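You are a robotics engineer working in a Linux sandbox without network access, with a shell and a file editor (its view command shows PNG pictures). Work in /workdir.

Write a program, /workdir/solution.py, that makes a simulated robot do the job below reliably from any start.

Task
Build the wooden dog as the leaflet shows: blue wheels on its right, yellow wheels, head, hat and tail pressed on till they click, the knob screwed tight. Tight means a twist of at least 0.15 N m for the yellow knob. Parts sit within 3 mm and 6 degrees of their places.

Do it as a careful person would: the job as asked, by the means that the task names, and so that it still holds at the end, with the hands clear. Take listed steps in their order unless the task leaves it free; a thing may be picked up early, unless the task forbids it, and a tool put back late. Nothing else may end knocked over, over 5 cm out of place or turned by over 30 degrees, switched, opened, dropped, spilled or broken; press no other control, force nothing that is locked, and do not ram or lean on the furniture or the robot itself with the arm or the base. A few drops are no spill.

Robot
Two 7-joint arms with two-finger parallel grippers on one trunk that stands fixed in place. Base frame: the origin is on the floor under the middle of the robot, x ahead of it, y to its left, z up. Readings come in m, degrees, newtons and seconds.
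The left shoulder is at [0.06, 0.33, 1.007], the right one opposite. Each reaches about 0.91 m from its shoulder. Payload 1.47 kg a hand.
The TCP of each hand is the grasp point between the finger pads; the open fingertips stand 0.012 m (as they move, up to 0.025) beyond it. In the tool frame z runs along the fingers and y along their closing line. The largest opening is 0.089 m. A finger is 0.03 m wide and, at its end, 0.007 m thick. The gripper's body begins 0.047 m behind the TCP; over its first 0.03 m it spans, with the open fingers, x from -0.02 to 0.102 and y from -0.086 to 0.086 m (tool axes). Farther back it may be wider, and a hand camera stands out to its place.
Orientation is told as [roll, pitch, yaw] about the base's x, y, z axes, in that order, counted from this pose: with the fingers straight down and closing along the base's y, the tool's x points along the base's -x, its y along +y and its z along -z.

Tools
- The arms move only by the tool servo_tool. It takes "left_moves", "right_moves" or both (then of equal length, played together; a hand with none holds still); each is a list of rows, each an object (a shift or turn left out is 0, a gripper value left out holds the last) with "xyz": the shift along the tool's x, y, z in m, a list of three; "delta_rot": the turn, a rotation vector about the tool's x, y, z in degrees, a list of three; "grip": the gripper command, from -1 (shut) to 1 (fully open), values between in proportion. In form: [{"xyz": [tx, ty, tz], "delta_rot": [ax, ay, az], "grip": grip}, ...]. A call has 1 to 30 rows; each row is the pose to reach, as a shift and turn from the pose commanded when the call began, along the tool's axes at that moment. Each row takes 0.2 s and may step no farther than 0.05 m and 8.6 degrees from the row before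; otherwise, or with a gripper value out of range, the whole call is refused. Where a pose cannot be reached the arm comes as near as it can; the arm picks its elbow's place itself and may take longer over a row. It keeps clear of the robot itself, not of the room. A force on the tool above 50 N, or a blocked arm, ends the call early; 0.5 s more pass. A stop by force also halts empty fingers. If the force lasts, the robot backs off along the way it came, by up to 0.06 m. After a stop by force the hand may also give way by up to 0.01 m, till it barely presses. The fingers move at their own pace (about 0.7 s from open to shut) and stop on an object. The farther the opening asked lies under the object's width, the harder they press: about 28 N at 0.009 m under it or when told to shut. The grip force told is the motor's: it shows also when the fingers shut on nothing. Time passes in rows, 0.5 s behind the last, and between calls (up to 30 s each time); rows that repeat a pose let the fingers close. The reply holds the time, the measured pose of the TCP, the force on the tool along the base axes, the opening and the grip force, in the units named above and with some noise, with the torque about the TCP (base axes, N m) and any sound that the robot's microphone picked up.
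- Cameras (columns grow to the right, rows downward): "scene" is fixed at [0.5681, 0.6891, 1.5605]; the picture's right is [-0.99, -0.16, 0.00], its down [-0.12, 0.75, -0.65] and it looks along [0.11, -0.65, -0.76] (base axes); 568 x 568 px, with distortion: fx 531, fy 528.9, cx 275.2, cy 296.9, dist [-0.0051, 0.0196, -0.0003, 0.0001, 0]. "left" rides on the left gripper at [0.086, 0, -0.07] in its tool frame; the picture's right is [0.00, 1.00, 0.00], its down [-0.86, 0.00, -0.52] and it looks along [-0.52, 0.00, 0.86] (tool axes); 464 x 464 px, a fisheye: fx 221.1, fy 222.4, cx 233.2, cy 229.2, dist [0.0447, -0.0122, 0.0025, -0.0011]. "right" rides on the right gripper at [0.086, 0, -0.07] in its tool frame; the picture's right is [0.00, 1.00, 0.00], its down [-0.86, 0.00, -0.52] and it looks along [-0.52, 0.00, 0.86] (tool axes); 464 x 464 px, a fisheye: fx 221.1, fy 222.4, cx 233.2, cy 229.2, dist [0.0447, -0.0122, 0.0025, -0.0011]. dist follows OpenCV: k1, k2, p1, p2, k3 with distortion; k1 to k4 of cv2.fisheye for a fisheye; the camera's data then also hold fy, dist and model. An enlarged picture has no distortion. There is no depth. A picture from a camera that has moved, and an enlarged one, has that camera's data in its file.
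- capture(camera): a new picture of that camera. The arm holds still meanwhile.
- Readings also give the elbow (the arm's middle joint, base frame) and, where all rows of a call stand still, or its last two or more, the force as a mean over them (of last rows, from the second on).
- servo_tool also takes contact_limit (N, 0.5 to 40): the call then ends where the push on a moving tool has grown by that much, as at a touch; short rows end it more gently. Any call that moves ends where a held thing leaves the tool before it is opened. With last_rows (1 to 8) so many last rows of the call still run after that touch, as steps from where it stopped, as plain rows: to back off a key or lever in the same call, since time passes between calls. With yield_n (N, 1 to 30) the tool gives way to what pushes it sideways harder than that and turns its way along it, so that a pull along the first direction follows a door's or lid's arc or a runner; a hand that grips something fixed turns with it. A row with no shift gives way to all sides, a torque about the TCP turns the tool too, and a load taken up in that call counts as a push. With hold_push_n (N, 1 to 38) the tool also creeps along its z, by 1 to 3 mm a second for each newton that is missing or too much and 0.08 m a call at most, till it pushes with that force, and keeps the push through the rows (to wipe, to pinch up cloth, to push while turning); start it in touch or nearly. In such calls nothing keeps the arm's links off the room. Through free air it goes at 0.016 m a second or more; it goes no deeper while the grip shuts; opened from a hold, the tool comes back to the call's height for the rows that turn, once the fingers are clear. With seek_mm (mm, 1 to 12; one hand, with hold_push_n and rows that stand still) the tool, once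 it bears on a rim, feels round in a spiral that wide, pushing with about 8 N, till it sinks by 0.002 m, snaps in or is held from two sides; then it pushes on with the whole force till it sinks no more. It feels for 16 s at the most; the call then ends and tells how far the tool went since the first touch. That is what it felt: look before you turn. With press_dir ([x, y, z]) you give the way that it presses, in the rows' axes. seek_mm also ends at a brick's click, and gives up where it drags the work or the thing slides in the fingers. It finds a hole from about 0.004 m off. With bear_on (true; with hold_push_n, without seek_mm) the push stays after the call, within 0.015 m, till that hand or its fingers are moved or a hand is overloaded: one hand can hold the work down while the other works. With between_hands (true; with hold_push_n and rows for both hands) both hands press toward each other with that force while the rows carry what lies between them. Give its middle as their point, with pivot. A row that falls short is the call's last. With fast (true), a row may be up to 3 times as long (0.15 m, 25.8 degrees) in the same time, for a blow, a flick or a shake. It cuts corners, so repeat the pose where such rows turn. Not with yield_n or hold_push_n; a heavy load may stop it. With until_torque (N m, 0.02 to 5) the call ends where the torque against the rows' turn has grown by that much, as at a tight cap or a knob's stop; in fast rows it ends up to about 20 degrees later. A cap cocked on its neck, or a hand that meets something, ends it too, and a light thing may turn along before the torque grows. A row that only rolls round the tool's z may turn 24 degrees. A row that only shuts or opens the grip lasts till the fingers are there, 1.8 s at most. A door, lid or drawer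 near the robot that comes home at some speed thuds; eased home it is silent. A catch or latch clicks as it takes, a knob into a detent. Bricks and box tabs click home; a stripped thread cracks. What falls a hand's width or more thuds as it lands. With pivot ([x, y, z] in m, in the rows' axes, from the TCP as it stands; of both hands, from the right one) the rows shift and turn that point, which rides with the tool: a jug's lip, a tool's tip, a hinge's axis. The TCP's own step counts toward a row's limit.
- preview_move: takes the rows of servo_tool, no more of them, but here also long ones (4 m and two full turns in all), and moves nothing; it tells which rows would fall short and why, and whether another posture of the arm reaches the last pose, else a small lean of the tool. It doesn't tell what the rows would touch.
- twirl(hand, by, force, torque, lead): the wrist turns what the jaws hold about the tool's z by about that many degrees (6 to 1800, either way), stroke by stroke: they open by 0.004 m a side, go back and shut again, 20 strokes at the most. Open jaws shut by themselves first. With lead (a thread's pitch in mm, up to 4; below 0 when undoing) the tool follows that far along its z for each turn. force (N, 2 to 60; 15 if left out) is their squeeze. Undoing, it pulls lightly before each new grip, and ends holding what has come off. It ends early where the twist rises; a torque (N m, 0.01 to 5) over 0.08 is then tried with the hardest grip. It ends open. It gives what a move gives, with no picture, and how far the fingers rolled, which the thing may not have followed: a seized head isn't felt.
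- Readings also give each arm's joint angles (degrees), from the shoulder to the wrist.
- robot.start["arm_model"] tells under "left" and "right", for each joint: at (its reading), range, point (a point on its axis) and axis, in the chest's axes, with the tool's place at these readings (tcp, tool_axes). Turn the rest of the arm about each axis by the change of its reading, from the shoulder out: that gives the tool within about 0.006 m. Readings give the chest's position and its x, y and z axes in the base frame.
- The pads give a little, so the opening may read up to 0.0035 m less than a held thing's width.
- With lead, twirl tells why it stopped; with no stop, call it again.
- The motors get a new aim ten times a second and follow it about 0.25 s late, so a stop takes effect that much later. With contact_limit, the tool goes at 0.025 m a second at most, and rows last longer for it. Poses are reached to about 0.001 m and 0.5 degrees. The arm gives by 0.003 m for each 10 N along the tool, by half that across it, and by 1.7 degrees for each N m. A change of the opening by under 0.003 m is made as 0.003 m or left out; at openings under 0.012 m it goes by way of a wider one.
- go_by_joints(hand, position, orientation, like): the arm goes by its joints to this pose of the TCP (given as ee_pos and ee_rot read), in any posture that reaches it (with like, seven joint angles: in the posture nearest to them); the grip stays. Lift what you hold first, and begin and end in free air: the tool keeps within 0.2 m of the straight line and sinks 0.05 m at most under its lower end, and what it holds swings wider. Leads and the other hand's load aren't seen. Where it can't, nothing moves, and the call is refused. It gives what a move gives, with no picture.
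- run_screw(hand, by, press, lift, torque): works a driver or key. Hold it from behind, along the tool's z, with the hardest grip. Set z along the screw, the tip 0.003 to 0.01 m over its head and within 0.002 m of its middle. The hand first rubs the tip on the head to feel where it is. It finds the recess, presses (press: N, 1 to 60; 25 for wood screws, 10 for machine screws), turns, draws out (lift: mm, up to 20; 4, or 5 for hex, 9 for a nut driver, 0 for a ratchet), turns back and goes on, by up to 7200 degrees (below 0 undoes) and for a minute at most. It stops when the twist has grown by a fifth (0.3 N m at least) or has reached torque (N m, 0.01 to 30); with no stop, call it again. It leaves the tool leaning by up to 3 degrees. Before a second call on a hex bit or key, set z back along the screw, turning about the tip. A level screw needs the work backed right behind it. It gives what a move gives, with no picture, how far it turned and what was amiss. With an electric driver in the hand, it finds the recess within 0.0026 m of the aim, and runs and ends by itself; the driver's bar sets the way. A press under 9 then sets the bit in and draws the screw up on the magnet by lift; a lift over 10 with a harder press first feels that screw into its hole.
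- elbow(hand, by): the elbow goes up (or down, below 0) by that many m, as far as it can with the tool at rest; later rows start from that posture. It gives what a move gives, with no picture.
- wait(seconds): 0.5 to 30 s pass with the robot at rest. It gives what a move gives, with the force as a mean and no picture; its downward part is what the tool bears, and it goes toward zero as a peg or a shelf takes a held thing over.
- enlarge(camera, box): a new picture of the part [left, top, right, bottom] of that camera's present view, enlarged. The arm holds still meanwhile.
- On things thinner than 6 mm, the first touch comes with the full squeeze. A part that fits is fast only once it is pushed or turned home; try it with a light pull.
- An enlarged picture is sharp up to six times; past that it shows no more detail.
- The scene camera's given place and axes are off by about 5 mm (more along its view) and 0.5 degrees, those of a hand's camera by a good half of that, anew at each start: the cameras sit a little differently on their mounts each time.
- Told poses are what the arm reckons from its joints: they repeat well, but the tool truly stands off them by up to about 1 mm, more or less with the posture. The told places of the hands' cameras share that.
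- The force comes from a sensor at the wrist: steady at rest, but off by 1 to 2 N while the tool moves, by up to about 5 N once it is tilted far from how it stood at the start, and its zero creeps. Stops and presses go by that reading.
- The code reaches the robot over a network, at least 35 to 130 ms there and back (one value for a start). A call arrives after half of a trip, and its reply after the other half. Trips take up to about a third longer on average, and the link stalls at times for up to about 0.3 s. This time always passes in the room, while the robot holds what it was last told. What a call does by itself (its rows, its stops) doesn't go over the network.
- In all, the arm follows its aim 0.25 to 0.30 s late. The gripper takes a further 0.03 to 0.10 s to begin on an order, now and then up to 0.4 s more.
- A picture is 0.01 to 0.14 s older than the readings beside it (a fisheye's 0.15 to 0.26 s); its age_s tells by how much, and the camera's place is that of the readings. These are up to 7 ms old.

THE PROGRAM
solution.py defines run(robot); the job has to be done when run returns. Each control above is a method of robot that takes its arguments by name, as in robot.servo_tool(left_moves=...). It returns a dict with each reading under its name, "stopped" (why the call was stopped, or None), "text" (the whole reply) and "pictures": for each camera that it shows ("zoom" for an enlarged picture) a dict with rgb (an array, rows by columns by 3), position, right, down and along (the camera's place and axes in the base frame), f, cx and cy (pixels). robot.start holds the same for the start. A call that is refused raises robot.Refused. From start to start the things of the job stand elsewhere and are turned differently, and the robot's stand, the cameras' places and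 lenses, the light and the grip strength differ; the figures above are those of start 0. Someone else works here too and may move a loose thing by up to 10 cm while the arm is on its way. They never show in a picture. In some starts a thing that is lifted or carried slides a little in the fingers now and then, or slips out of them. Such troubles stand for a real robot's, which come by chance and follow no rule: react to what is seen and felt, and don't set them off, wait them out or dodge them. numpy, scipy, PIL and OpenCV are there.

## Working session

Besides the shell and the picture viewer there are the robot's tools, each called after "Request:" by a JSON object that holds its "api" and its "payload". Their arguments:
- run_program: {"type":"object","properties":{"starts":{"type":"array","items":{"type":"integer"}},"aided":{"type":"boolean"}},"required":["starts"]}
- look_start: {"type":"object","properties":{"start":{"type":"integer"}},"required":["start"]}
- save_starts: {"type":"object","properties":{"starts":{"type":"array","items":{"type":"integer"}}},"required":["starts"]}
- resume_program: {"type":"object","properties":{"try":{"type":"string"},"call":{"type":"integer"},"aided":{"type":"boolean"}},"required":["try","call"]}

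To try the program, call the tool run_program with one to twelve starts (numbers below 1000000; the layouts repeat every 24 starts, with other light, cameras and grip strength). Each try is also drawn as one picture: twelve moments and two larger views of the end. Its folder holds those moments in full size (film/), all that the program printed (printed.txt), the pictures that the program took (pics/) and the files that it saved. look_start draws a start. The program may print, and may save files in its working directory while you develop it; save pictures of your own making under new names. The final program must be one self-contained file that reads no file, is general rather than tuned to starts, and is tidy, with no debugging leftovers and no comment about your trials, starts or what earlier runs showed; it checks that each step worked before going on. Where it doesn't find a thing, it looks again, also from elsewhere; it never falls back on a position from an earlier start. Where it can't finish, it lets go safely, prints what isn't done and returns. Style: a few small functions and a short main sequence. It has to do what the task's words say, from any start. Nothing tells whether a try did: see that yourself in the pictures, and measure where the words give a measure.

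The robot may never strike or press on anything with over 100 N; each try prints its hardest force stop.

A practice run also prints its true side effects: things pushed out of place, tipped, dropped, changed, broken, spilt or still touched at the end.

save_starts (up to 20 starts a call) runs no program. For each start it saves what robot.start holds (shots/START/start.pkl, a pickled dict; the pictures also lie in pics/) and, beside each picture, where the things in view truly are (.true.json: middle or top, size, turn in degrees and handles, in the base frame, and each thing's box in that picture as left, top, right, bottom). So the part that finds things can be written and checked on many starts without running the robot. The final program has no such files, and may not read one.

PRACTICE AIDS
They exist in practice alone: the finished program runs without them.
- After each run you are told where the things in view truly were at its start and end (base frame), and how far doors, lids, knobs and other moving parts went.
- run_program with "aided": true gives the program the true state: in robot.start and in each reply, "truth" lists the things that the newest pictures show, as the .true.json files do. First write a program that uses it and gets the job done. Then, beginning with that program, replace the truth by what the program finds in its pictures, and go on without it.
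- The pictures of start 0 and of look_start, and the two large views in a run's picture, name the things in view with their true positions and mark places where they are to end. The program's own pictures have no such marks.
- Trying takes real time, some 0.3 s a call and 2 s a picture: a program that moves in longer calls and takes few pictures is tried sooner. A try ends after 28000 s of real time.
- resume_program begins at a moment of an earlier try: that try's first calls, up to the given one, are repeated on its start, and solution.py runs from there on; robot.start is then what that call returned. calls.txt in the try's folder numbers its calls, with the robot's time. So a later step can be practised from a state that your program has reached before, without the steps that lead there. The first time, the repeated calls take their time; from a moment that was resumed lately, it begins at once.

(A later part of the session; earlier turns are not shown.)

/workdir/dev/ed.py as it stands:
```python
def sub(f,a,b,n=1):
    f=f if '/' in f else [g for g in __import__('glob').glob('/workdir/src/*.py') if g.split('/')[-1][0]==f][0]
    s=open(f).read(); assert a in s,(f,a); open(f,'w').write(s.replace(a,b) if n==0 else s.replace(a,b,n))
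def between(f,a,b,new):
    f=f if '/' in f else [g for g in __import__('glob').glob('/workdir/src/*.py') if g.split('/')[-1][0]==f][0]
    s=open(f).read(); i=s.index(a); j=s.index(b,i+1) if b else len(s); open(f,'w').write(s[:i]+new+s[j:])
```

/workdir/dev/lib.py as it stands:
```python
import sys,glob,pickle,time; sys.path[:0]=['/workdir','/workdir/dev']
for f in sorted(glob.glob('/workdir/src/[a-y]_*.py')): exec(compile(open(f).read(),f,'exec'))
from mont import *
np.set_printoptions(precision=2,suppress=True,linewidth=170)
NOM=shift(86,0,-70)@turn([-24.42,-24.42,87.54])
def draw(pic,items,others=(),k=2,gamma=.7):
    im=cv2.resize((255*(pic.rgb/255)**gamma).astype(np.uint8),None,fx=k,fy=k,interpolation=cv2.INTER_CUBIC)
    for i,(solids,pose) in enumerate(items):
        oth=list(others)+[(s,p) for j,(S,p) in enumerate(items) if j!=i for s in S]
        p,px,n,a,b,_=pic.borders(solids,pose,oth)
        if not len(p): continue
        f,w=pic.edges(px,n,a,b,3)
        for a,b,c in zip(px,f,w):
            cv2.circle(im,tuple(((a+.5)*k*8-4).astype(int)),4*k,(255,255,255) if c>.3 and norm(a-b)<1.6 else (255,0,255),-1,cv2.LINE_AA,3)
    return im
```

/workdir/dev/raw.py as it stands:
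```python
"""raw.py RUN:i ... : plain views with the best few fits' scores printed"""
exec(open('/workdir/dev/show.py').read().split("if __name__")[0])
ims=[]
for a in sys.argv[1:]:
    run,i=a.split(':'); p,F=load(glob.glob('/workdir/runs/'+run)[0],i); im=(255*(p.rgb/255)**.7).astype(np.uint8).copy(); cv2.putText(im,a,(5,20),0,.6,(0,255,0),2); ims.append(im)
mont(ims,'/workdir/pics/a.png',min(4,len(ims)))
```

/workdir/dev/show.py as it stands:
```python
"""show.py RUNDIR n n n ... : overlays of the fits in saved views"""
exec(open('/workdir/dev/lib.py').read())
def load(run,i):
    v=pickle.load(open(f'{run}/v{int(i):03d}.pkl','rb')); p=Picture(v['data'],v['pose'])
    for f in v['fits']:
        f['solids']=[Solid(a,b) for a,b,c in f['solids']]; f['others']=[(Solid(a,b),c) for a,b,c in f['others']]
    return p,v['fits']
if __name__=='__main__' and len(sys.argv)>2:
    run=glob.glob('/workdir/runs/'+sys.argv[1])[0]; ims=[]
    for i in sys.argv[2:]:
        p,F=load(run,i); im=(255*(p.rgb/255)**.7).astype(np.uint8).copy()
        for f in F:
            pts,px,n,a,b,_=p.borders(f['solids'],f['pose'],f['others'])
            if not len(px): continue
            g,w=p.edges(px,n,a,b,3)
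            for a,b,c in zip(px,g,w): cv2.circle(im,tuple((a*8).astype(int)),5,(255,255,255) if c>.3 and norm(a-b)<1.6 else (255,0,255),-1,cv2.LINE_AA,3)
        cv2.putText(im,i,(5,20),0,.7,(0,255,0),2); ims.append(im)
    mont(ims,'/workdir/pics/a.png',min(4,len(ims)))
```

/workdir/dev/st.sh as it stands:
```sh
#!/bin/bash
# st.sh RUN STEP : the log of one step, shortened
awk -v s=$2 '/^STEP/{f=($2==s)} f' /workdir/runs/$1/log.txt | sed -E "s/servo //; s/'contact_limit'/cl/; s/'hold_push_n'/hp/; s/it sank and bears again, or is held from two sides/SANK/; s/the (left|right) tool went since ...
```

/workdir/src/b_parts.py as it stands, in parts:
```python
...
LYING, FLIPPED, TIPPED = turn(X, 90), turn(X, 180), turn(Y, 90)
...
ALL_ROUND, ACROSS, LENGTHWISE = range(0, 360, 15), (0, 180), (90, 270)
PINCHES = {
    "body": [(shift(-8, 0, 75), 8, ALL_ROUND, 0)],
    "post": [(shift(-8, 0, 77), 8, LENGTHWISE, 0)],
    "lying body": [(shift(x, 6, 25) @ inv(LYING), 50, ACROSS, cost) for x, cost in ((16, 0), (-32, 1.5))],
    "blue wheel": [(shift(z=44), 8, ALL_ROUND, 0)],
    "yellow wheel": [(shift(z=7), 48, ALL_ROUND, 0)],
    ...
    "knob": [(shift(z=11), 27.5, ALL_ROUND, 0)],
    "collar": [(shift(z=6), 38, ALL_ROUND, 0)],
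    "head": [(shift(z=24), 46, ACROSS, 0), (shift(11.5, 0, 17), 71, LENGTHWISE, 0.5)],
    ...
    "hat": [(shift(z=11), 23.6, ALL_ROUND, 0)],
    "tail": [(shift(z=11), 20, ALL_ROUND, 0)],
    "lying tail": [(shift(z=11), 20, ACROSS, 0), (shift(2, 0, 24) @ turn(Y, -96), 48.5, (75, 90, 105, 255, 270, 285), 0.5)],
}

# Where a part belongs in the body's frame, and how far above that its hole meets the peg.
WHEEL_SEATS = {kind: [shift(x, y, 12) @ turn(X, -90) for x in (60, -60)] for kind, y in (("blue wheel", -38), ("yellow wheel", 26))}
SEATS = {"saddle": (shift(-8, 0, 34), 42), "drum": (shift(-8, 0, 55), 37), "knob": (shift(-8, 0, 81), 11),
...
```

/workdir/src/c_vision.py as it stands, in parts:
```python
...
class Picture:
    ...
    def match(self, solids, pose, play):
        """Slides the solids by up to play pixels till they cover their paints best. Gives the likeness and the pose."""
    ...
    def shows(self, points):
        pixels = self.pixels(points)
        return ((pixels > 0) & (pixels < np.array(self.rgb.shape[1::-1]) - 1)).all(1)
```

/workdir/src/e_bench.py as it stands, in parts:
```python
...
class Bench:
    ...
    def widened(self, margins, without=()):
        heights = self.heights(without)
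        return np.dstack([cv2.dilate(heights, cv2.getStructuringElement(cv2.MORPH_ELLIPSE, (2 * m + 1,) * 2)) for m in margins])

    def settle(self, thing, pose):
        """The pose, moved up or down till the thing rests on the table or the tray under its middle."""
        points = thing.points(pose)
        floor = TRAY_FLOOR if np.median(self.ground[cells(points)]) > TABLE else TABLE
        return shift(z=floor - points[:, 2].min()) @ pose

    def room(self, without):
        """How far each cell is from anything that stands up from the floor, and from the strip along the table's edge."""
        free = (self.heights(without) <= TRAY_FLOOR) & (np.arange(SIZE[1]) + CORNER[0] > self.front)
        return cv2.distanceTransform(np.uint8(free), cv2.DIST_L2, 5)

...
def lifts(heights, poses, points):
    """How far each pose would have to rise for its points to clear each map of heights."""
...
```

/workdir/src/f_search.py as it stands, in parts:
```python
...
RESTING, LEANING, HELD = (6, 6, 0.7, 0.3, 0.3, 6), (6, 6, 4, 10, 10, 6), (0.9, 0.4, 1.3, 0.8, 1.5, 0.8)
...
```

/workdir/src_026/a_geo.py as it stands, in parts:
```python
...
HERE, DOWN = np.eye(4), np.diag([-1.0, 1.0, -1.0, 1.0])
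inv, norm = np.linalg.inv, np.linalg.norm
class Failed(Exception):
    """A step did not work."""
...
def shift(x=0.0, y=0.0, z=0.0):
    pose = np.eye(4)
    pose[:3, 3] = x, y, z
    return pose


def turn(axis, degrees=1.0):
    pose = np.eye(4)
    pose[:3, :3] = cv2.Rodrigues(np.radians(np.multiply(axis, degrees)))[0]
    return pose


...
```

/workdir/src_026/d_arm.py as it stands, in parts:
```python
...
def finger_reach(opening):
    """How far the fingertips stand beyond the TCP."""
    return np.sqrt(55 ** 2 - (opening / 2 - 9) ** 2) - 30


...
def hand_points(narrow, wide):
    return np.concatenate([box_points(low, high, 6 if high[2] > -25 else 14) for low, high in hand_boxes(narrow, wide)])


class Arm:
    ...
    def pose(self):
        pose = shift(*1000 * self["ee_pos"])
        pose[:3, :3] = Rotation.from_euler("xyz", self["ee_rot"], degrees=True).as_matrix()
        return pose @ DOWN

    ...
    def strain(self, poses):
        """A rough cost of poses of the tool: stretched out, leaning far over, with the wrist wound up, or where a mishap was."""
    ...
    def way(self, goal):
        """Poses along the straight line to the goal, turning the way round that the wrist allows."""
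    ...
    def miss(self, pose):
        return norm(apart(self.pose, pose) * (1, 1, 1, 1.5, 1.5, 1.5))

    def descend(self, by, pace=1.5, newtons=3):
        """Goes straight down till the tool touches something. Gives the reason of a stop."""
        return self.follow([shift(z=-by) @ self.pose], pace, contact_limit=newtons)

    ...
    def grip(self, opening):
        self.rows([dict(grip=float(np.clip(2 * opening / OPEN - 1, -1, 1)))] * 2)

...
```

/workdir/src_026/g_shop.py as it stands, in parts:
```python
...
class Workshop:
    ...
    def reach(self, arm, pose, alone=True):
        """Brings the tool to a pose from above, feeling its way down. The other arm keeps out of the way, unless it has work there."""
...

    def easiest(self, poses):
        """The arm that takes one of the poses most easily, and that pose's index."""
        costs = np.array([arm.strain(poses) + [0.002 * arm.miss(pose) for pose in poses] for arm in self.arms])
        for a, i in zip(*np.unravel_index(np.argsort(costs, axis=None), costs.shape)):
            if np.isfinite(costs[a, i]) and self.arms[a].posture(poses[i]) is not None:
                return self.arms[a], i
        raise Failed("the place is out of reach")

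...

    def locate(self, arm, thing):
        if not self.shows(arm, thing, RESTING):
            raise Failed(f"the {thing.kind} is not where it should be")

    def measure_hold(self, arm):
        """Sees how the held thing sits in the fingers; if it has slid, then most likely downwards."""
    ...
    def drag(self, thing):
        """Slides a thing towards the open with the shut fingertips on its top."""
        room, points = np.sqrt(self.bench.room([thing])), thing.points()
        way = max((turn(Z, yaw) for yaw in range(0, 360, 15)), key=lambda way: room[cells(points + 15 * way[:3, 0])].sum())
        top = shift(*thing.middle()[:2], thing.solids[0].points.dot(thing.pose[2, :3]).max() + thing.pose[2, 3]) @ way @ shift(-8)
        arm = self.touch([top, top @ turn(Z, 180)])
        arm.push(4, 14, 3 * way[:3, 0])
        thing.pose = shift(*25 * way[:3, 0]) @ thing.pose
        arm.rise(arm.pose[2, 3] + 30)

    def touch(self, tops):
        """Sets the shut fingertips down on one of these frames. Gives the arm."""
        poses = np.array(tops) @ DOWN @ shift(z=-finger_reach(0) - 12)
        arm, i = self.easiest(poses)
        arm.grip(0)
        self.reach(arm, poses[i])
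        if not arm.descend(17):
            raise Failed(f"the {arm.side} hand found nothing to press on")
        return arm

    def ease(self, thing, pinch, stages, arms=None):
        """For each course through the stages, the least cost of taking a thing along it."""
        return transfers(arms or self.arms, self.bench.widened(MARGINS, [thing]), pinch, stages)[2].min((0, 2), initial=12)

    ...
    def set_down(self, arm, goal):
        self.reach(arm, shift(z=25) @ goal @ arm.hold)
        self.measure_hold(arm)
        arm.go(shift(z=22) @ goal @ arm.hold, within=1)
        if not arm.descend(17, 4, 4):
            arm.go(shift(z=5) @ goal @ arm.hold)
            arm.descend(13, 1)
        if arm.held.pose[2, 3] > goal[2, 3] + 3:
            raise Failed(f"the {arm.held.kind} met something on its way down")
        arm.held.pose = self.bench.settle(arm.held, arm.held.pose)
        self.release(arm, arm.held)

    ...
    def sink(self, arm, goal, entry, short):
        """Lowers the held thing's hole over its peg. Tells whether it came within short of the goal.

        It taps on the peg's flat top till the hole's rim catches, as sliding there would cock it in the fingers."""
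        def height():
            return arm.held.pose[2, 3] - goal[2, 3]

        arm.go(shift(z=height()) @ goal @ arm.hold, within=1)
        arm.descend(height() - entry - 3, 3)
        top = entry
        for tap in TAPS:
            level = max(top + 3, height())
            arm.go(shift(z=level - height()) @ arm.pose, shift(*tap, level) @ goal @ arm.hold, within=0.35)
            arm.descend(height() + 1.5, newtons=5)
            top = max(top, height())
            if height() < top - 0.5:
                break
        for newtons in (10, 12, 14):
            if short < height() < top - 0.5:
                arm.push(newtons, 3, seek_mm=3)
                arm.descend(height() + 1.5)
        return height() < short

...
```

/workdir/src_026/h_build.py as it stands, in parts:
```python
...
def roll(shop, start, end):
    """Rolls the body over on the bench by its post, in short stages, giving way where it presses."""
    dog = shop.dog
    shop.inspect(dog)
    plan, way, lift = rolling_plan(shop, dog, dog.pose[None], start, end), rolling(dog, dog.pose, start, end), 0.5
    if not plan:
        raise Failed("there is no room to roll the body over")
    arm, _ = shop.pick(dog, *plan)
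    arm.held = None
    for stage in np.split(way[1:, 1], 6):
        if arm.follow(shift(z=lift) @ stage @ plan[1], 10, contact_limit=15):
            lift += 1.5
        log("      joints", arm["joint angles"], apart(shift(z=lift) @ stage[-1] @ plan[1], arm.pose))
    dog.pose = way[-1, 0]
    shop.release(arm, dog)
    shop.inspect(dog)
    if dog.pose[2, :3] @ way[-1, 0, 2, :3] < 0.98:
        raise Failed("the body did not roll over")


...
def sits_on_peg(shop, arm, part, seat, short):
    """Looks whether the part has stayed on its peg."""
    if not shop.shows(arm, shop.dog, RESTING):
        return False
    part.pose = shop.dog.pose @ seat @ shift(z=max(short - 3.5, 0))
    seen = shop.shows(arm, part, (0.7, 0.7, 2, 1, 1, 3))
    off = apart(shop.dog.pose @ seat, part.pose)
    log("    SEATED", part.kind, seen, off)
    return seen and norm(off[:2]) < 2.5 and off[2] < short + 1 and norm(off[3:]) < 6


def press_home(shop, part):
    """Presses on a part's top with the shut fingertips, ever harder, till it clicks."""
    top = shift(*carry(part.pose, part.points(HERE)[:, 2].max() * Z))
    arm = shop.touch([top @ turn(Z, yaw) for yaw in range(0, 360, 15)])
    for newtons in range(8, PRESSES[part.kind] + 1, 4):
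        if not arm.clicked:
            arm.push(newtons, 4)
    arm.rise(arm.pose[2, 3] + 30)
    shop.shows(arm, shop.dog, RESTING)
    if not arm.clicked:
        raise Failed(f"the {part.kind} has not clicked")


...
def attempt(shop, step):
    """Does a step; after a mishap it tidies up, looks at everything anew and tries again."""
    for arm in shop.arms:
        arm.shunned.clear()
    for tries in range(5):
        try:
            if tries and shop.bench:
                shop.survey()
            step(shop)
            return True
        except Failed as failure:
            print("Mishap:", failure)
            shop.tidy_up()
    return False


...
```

```bash
cd /workdir && export OMP_NUM_THREADS=1 OPENBLAS_NUM_THREADS=1; rm -f dev/res/*; (nohup python dev/resrch.py 0 2 all '027_*' '025_*' '021_*' > /tmp/r0 2>&1 &) ; (nohup python dev/resrch.py 1 2 all '027_*' '025_*' '021_*' > /tmp/r1 2>&1 &); grep -A3 -B9 "v67 search" runs/027_start50/log.txt | cut -c1-150 | grep -v joints;  grep -A3 -B6 "v31 search" runs/027_start55/log.txt | cut -c1-150| grep -v joints; python dev/raw.py 027_start50:{67,68} 027_start55:{31,32}
```

```text
     #522 t1009 servo l {'contact_limit': 15} [635.3 643.  806.3] F [0.2, 0.5, -3.5] T [-0.12, -0.14, -0.03] w7.5 g28  
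     #523 t1011 servo l {'contact_limit': 15} [615.4 642.9 811.5] F [0.1, 0.5, -3.4] T [-0.11, -0.12, -0.06] w7.5 g28  
     #524 t1012 servo l {'contact_limit': 15} [594.9 643.1 810.7] F [0.6, 0.3, -1.3] T [-0.03, -0.1, -0.1] w7.5 g28  
     #525 t1014 servo l {'contact_limit': 15} [575.2 645.1 805.1] F [-0.5, -1.0, 6.4] T [0.0, 0.02, -0.1] w7.5 g28  
    v67 search body 0.21 [536.44 722.2  717.04] up [0. 0. 1.]
    v68 search body 0.68 [532.72 656.37 716.57] up [ 0. -0.  1.]
    v69 search body 0.69 [532.87 656.06 716.54] up [ 0. -0.  1.]
    PICK body left lean 0 -> 0 w8 tcp [-8.    0.   88.77] to [620. 104. 717.] [0. 0. 1.]
     #305 t506 servo l {'contact_limit': 15} [672.9 610.2 812. ] F [0.5, 0.8, -4.0] T [-0.13, -0.12, -0.04] w7.7 g28  
     #306 t508 servo l {'contact_limit': 15} [652.3 610.2 810. ] F [0.6, 0.2, -3.7] T [-0.06, -0.07, 0.0] w7.7 g28  
     #307 t510 servo l {'contact_limit': 15} [633.5 609.6 803. ] F [-0.9, 0.9, 2.1] T [-0.01, 0.1, 0.03] w7.7 g28  
    v31 search body 0.20 [556.95 618.68 743.05] up [-0.  1.  0.]
    v32 search body 0.70 [589.62 615.02 716.73] up [-0.  0.  1.]
    v33 search body 0.74 [589.72 615.05 717.05] up [-0. -0.  1.]
    PICK body left lean 0 -> 0 w8 tcp [-8.    0.   88.77] to [692. 336. 722.] [0. 0. 1.]
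```

View /workdir/pics/a.png

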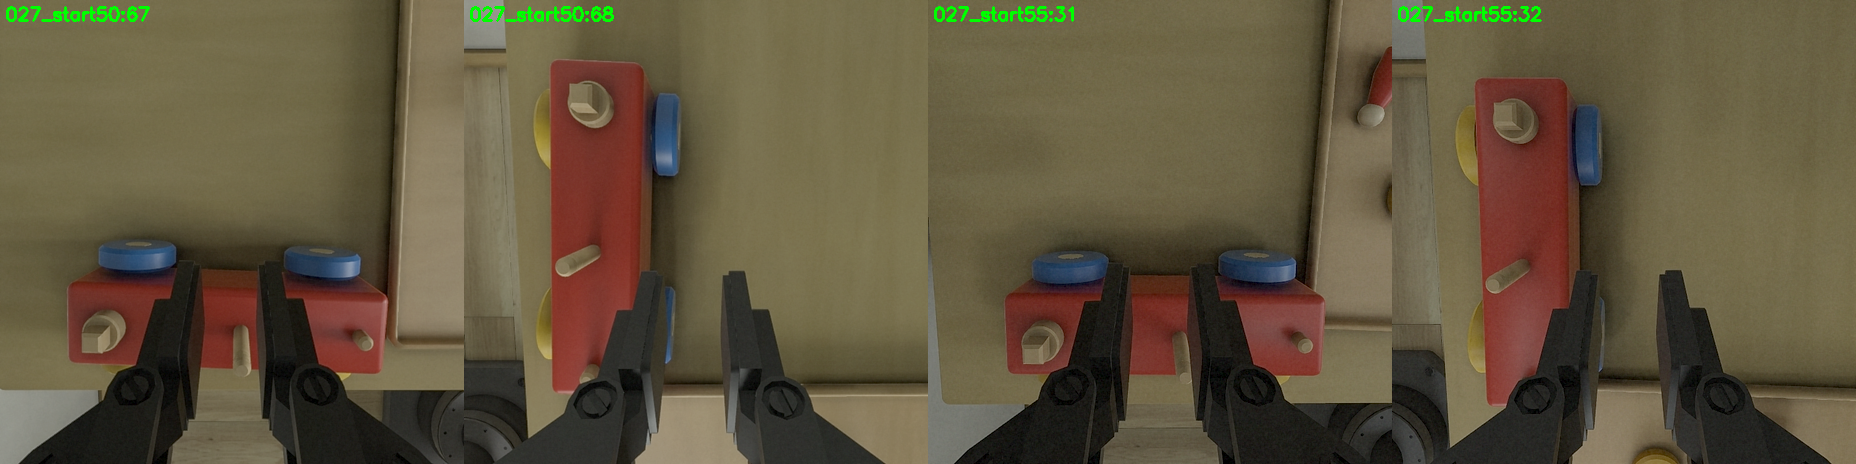

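```bash
cd /workdir && cat > /tmp/e.py <<'E'
exec(open('/workdir/dev/show.py').read().split("if __name__")[0])
for run,i in (('027_start50',67),('027_start55',31)):
    p,F=load('/workdir/runs/'+run,i)
    for f in F[:4]: print(f['start'][:3,3],f['pose'][:3,3],f['pose'][2,:3],'%.2f %.2f'%(f['share'],p.match(f['solids'],f['pose'],2)[0]))
E
python /tmp/e.py; sh dev/st.sh 027_start50 4 150 | grep -v joints| head -12;  for r in runs/027_*; do sh dev/st.sh ${r#runs/} 4 150 | grep -E "search body" | head -3 | awk '{printf "%s %s %s %s %s | ", $4,$5,$6,$7,$8}'; echo; done
```

```text
[586.68 652.4  716.66] [589.73 650.54 716.61] [0.01 0.01 1.  ] 0.11 -0.14
[537.27 723.53 717.  ] [536.44 722.2  717.04] [0. 0. 1.] 0.20 0.22
[533.4 716.8 717. ] [524.99 719.28 717.01] [-0.  0.  1.] 0.17 0.15
[525.62 588.63 717.  ] [525.56 582.5  716.9 ] [ 0. -0.  1.] 0.15 0.09
[645.88 617.92 717.91] [650.06 620.47 717.78] [-0.  0.  1.] 0.11 -0.10
[556.92 618.45 743.  ] [556.95 618.68 743.05] [-0.  1.  0.] 0.35 0.14
[597.37 647.76 743.  ] [597.73 648.75 743.02] [0. 1. 0.] 0.06 0.11
[596.05 590.75 743.  ] [596.06 589.49 743.01] [ 0.  1. -0.] 0.06 0.08
STEP 4 standing the dog up call 510
 v66 search body 0.86 [592.84 652.08 742.74] up [ 0.01  1.   -0.01]
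 PICK body left lean 5 -> 60 w8 tcp [-8.   11.93 83.89] to [586.68 652.4  716.78] [0.01 0.01 1.  ]
 #518 t1002 l {cl: 6} [668.7 642.4 754.4] F [0.0, 0.4, 0.3] w20.0 g0  
 #520 t1005 l {cl: 15} [663.3 643.3 776.6] F [0.2, 0.4, -3.0] w7.5 g28  
 #521 t1007 l {cl: 15} [652.9 642.1 794.3] F [0.1, 0.6, -3.3] w7.5 g28  
 #522 t1009 l {cl: 15} [635.3 643.  806.3] F [0.2, 0.5, -3.5] w7.5 g28  
 #523 t1011 l {cl: 15} [615.4 642.9 811.5] F [0.1, 0.5, -3.4] w7.5 g28  
 #524 t1012 l {cl: 15} [594.9 643.1 810.7] F [0.6, 0.3, -1.3] w7.5 g28  
 #525 t1014 l {cl: 15} [575.2 645.1 805.1] F [-0.5, -1.0, 6.4] w7.5 g28  
 v67 search body 0.21 [536.44 722.2  717.04] up [0. 0. 1.]
 v68 search body 0.68 [532.72 656.37 716.57] up [ 0. -0.  1.]

0.86 [602.66 448.23 743.81] up | 0.71 [598.01 448.44 716.17] up | 0.74 [598.4 448.62 716.32] up | 
0.86 [592.84 652.08 742.74] up | 0.21 [536.44 722.2 717.04] up | 0.68 [532.72 656.37 716.57] up | 
0.85 [596.86 509.43 742.84] up | 0.77 [599.93 502.98 715.95] up | 0.79 [599.82 502.2 715.55] up | 
0.86 [717.51 390.15 748.58] up | 0.74 [714.56 385.6 721.35] up | 0.76 [714.66 385.4 721.28] up | 

0.88 [651.36 374.07 748.92] up | 0.75 [646.35 371.6 721.12] up | 0.78 [645.78 371.37 720.97] up | 
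0.84 [651.92 618.06 743.91] up | 0.20 [556.95 618.68 743.05] up | 0.70 [589.62 615.02 716.73] up | 
0.83 [602.57 553.27 744.57] up | 0.68 [590.78 549.48 716.15] up | 0.74 [591.62 549.37 716.31] up | 
0.87 [635.59 458.76 745.24] up | 0.71 [631.8 455.06 716.66] up | 0.75 [631.96 454.87 716.62] up | 
0.86 [652.01 604.82 744.73] up | 0.72 [650.04 606.09 716.93] up | 0.73 [650.14 605.77 716.93] up | 
0.85 [603.08 592.55 745.04] up | 0.64 [584.17 591.93 716.85] up | 0.79 [583.64 591.59 717.27] up | 
```

```bash
cd /workdir && python - <<'E'
exec(open('dev/ed.py').read())
sub('b','''    "collar": [(shift(z=6), 38, ALL_ROUND, 0)],''','''    "collar": [(shift(z=6), 38, ALL_ROUND, 0), (shift(z=8), 38, ALL_ROUND, 1)],''')
sub('b','''    "tail": [(shift(z=11), 20, ALL_ROUND, 0)],
''','''    "tail": [(shift(z=11), 20, ALL_ROUND, 0)],
''')
sub('b','''75, 90, 105, 255, 270, 285), 0.5)],
}
''','''75, 90, 105, 255, 270, 285), 0.5)],
}
PINCHES |= {"lying " + kind: PINCHES[kind] + [(shift(z=length / 2) @ inv(TIPPED), length, LENGTHWISE, 1)]
            for kind, length in (("drum", 26), ("knob", 23), ("hat", 25.3))}
''')
sub('e','''    def room(self, without):''','''    def level(self, thing):
        """Takes a slight lean out of a thing's pose, and settles it."""
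        up, middle = thing.pose[:3, :3] @ thing.pose[2, :3].round(), shift(*thing.middle())
        if norm(up - Z) < 0.03:
            thing.pose = self.settle(thing, middle @ turn(np.degrees(np.cross(up, Z))) @ inv(middle) @ thing.pose)

    def room(self, without):''')
sub('g','''    def locate(self, arm, thing):
        if not self.shows(arm, thing, RESTING):
            raise''','''    def rests(self, arm, thing):
        self.bench.level(thing)
        return self.shows(arm, thing, RESTING)

    def locate(self, arm, thing):
        if not self.rests(arm, thing):
            raise''')
sub('h','''    if not shop.shows(arm, shop.dog, RESTING):''','''    if not shop.rests(arm, shop.dog):''')
sub('h','''    shop.shows(arm, shop.dog, RESTING)
''','''    shop.rests(arm, shop.dog)
''')
sub('g','''        top = entry
''','''        top = entry - 1.5
''')
sub('g','''max(top + 3, height())''','''max(top + 3, entry + 2, height())''')
sub('g','''height() < top - 0.5:
                break''','''height() < top - 0.7:
                break''')
sub('g','''short < height() < top - 0.5:''','''short < height() < top - 0.7:''')
sub('g','''        arm = self.touch([top, top @ turn(Z, 180)])''','''        arm = self.touch([top @ turn(Y, lean) @ turn(Z, yaw) for lean in (0, 25, -25) for yaw in (0, 180)], thing)''')
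between('g','    def touch(','    def ease(','''    def touch(self, tops, thing):
        """Sets the shut fingertips down on a thing, at one of these frames. Gives the arm."""
        poses = shift(z=16) @ np.array(tops) @ DOWN @ shift(z=-finger_reach(0))
        clear = lifts(self.bench.widened([3], [thing]), shift(z=-16) @ poses, hand_points(0, 0))[:, 0] < 0
        arm, i = self.easiest(poses, np.where(clear, 0, np.inf))
        arm.grip(0)
        self.reach(arm, poses[i])
        if not arm.descend(30):
            raise Failed(f"the {arm.side} hand found nothing to press on")
        return arm

''')
sub('g','''    def easiest(self, poses):''','''    def easiest(self, poses, costs=0):''')
sub('g','''        costs = np.array([arm.strain(poses) + [0.002 * arm.miss(pose) for pose in poses] for arm in self.arms])''','''        costs = costs + np.array([arm.strain(poses) + [0.002 * arm.miss(pose) for pose in poses] for arm in self.arms])''')
sub('h','''for yaw in range(0, 360, 15)])
    for newtons''','''for yaw in range(0, 360, 15)], part)
    for newtons''')
sub('g','''            arm.descend(13, 1)
        if arm.held.pose[2, 3] > goal[2, 3] + 3:
''','''            arm.descend(13, 1)
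        if arm.held.pose[2, 3] > goal[2, 3] + 3:
            self.measure_hold(arm)
        if arm.held.pose[2, 3] > goal[2, 3] + 3:
''')
sub('h','''    if dog.pose[2, :3] @ way[-1, 0, 2, :3] < 0.98:''','''    if dog.pose[2, :3] @ turn(X, end)[2, :3] < 0.95:''')
sub('h','''range(5):
        try:''','''range(10):
        try:''')
E
for r in runs/027_* runs/021_*; do echo -n "${r#runs/} "; sh dev/st.sh ${r#runs/} 4 150 | grep -E "PICK|cl: 15" | head -7 | sed -E 's/.*PICK body (.*) w8.*/\1/; s/.*F \[(.*), (.*), (.*)\] w(...).*/\3/' | tr '\n' ' '; echo; done; cat /tmp/r0 /tmp/r1
```

```text
027_start48 
027_start49 left lean 40 -> 15 -2.5 -2.0 -3.2 -3.5 -3.6 3.1 
027_start50 left lean 5 -> 60 -3.0 -3.3 -3.5 -3.4 -1.3 6.4 
027_start51 left lean 41 -> 14 -2.4 -2.8 -3.8 -3.7 -3.8 2.5 
027_start52 left lean 55 -> 0 -3.3 -3.1 -4.1 -4.5 -4.4 2.2 
027_start53 
027_start54 left lean 55 -> 1 -3.4 -3.5 -4.4 -4.9 -4.2 -0.6 
027_start55 left lean 13 -> 68 -4.1 -4.3 -4.1 -4.0 -3.7 2.1 
027_start56 left lean 41 -> 14 -2.9 -2.4 -3.7 -3.6 -3.5 3.2 
027_start57 left lean 41 -> 14 -2.7 -3.2 -3.9 -3.8 -3.8 2.3 
027_start58 left lean 56 -> 1 -1.4 -2.3 -2.5 -3.3 -3.4 1.7 
027_start59 left lean 41 -> 14 -2.5 -2.3 -3.3 -3.8 -3.1 4.0 
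021_start24 
021_start25 
021_start27 
021_start39 
021_start40 
021_start41 
021_start42 
021_start43 
021_start44 
021_start45 
021_start46 
021_start47 
021_start24 58 saddle CHANGED 0.68 [597.9  -99.9  705.14] [ 0. -0.  1.] -> 0.75 d0.83 [597. -98. 733.] [-0.18 -0.11 -0.98]
021_start27 42 body CHANGED 0.37 [595.63 462.84 717.48] [-0.  0.  1.] -> 0.35 d0.11 [591. 463. 717.] [-0.03  0.02  1.  ]
```

```bash
cd /workdir; ls; ls src dev; wc -l src/*; cat /tmp/r0 /tmp/r1 | tail -80; ps aux | grep resrch | head
```

```text
dev
log.txt
mont.py
pics
runs
shots
solution.py
src
src_016
src_018
src_020
src_021
src_026
start0
truth.py
dev:
aided.py
align.py
align2.py
arm.py
ck.py
col.py
col2.py
d1.pkl
d1.py
d10.py
d11.py
d12.py
d13.py
d14.py
d15.py
d16.py
d17.py
d18.py
d19.py
d2.py
d20.py
d21.py
d22.py
d3.py
d4.py
d5.pkl
d5.py
d6.py
d7.py
d8.py
d9.pkl
d9.py
dims.py
dry.py
dry2.py
e1.py
e2.py
e3.py
e4.py
ed.py
found.py
geo.py
hyp
hyp.py
kin.py
lay0.pkl
lay10.pkl
lay11.pkl
lay12.pkl
lay14.pkl
lay2.pkl
lay3.pkl
lay4.pkl
lay5.pkl
lay7.pkl
lay8.pkl
lay9.pkl
lean.py
lib.py
mk.py
rank.py
raw.py
refit.py
res
resrch.py
seeks.py
show.py
st.sh
state.py
t1.py
t2.py
t3.py
t4.py
t5.py
t6.py
t7.py
taps.py
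trace.py
trays.py
trials.py
vision.py
wall.py
x21.py
x22.py
x23.py
x24.py

src:
a_geo.py
b_parts.py
c_vision.py
d_arm.py
e_bench.py
f_search.py
g_shop.py
h_build.py
   86 src/a_geo.py
  106 src/b_parts.py
  178 src/c_vision.py
  215 src/d_arm.py
  128 src/e_bench.py
   72 src/f_search.py
  312 src/g_shop.py
  315 src/h_build.py
 1412 total
021_start24 58 saddle CHANGED 0.68 [597.9  -99.9  705.14] [ 0. -0.  1.] -> 0.75 d0.83 [597. -98. 733.] [-0.18 -0.11 -0.98]
021_start27 42 body CHANGED 0.37 [595.63 462.84 717.48] [-0.  0.  1.] -> 0.35 d0.11 [591. 463. 717.] [-0.03  0.02  1.  ]
021_start41 63 head CHANGED 0.81 [ 575.39 -194.22  733.15] [ 0. -1. -0.] -> 0.86 d0.79 [ 534. -188.  733.] [ 0. -1.  0.]
021_start41 101 tail         0.30 [ 762.11 -668.15  716.87] [-0.99 -0.   -0.1 ] -> 0.30 d-0.07 [ 762. -668.  717.] [-0.99  0.   -0.1 ]
021_start41 106 tail         0.29 [ 761.52 -669.63  716.78] [-0.99  0.   -0.1 ] -> 0.29 d-0.02 [ 762. -670.  717.] [-0.99  0.   -0.1 ]
021_start41 107 tail         0.31 [ 761.34 -666.71  716.93] [-0.99  0.   -0.1 ] -> 0.31 d-0.03 [ 761. -667.  717.] [-0.99  0.   -0.1 ]
021_start41 112 tail         0.30 [ 760.17 -668.58  716.81] [-0.99  0.   -0.1 ] -> 0.30 d0.11 [ 760. -669.  717.] [-0.99  0.   -0.1 ]
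021_start41 113 tail         0.30 [ 762.17 -666.3   716.92] [-0.99 -0.   -0.1 ] -> 0.30 d-0.01 [ 762. -666.  717.] [-0.99  0.   -0.1 ]
agent     9368  0.0  0.0   4320  2648 ?        S    03:29   0:00 grep resrch
```

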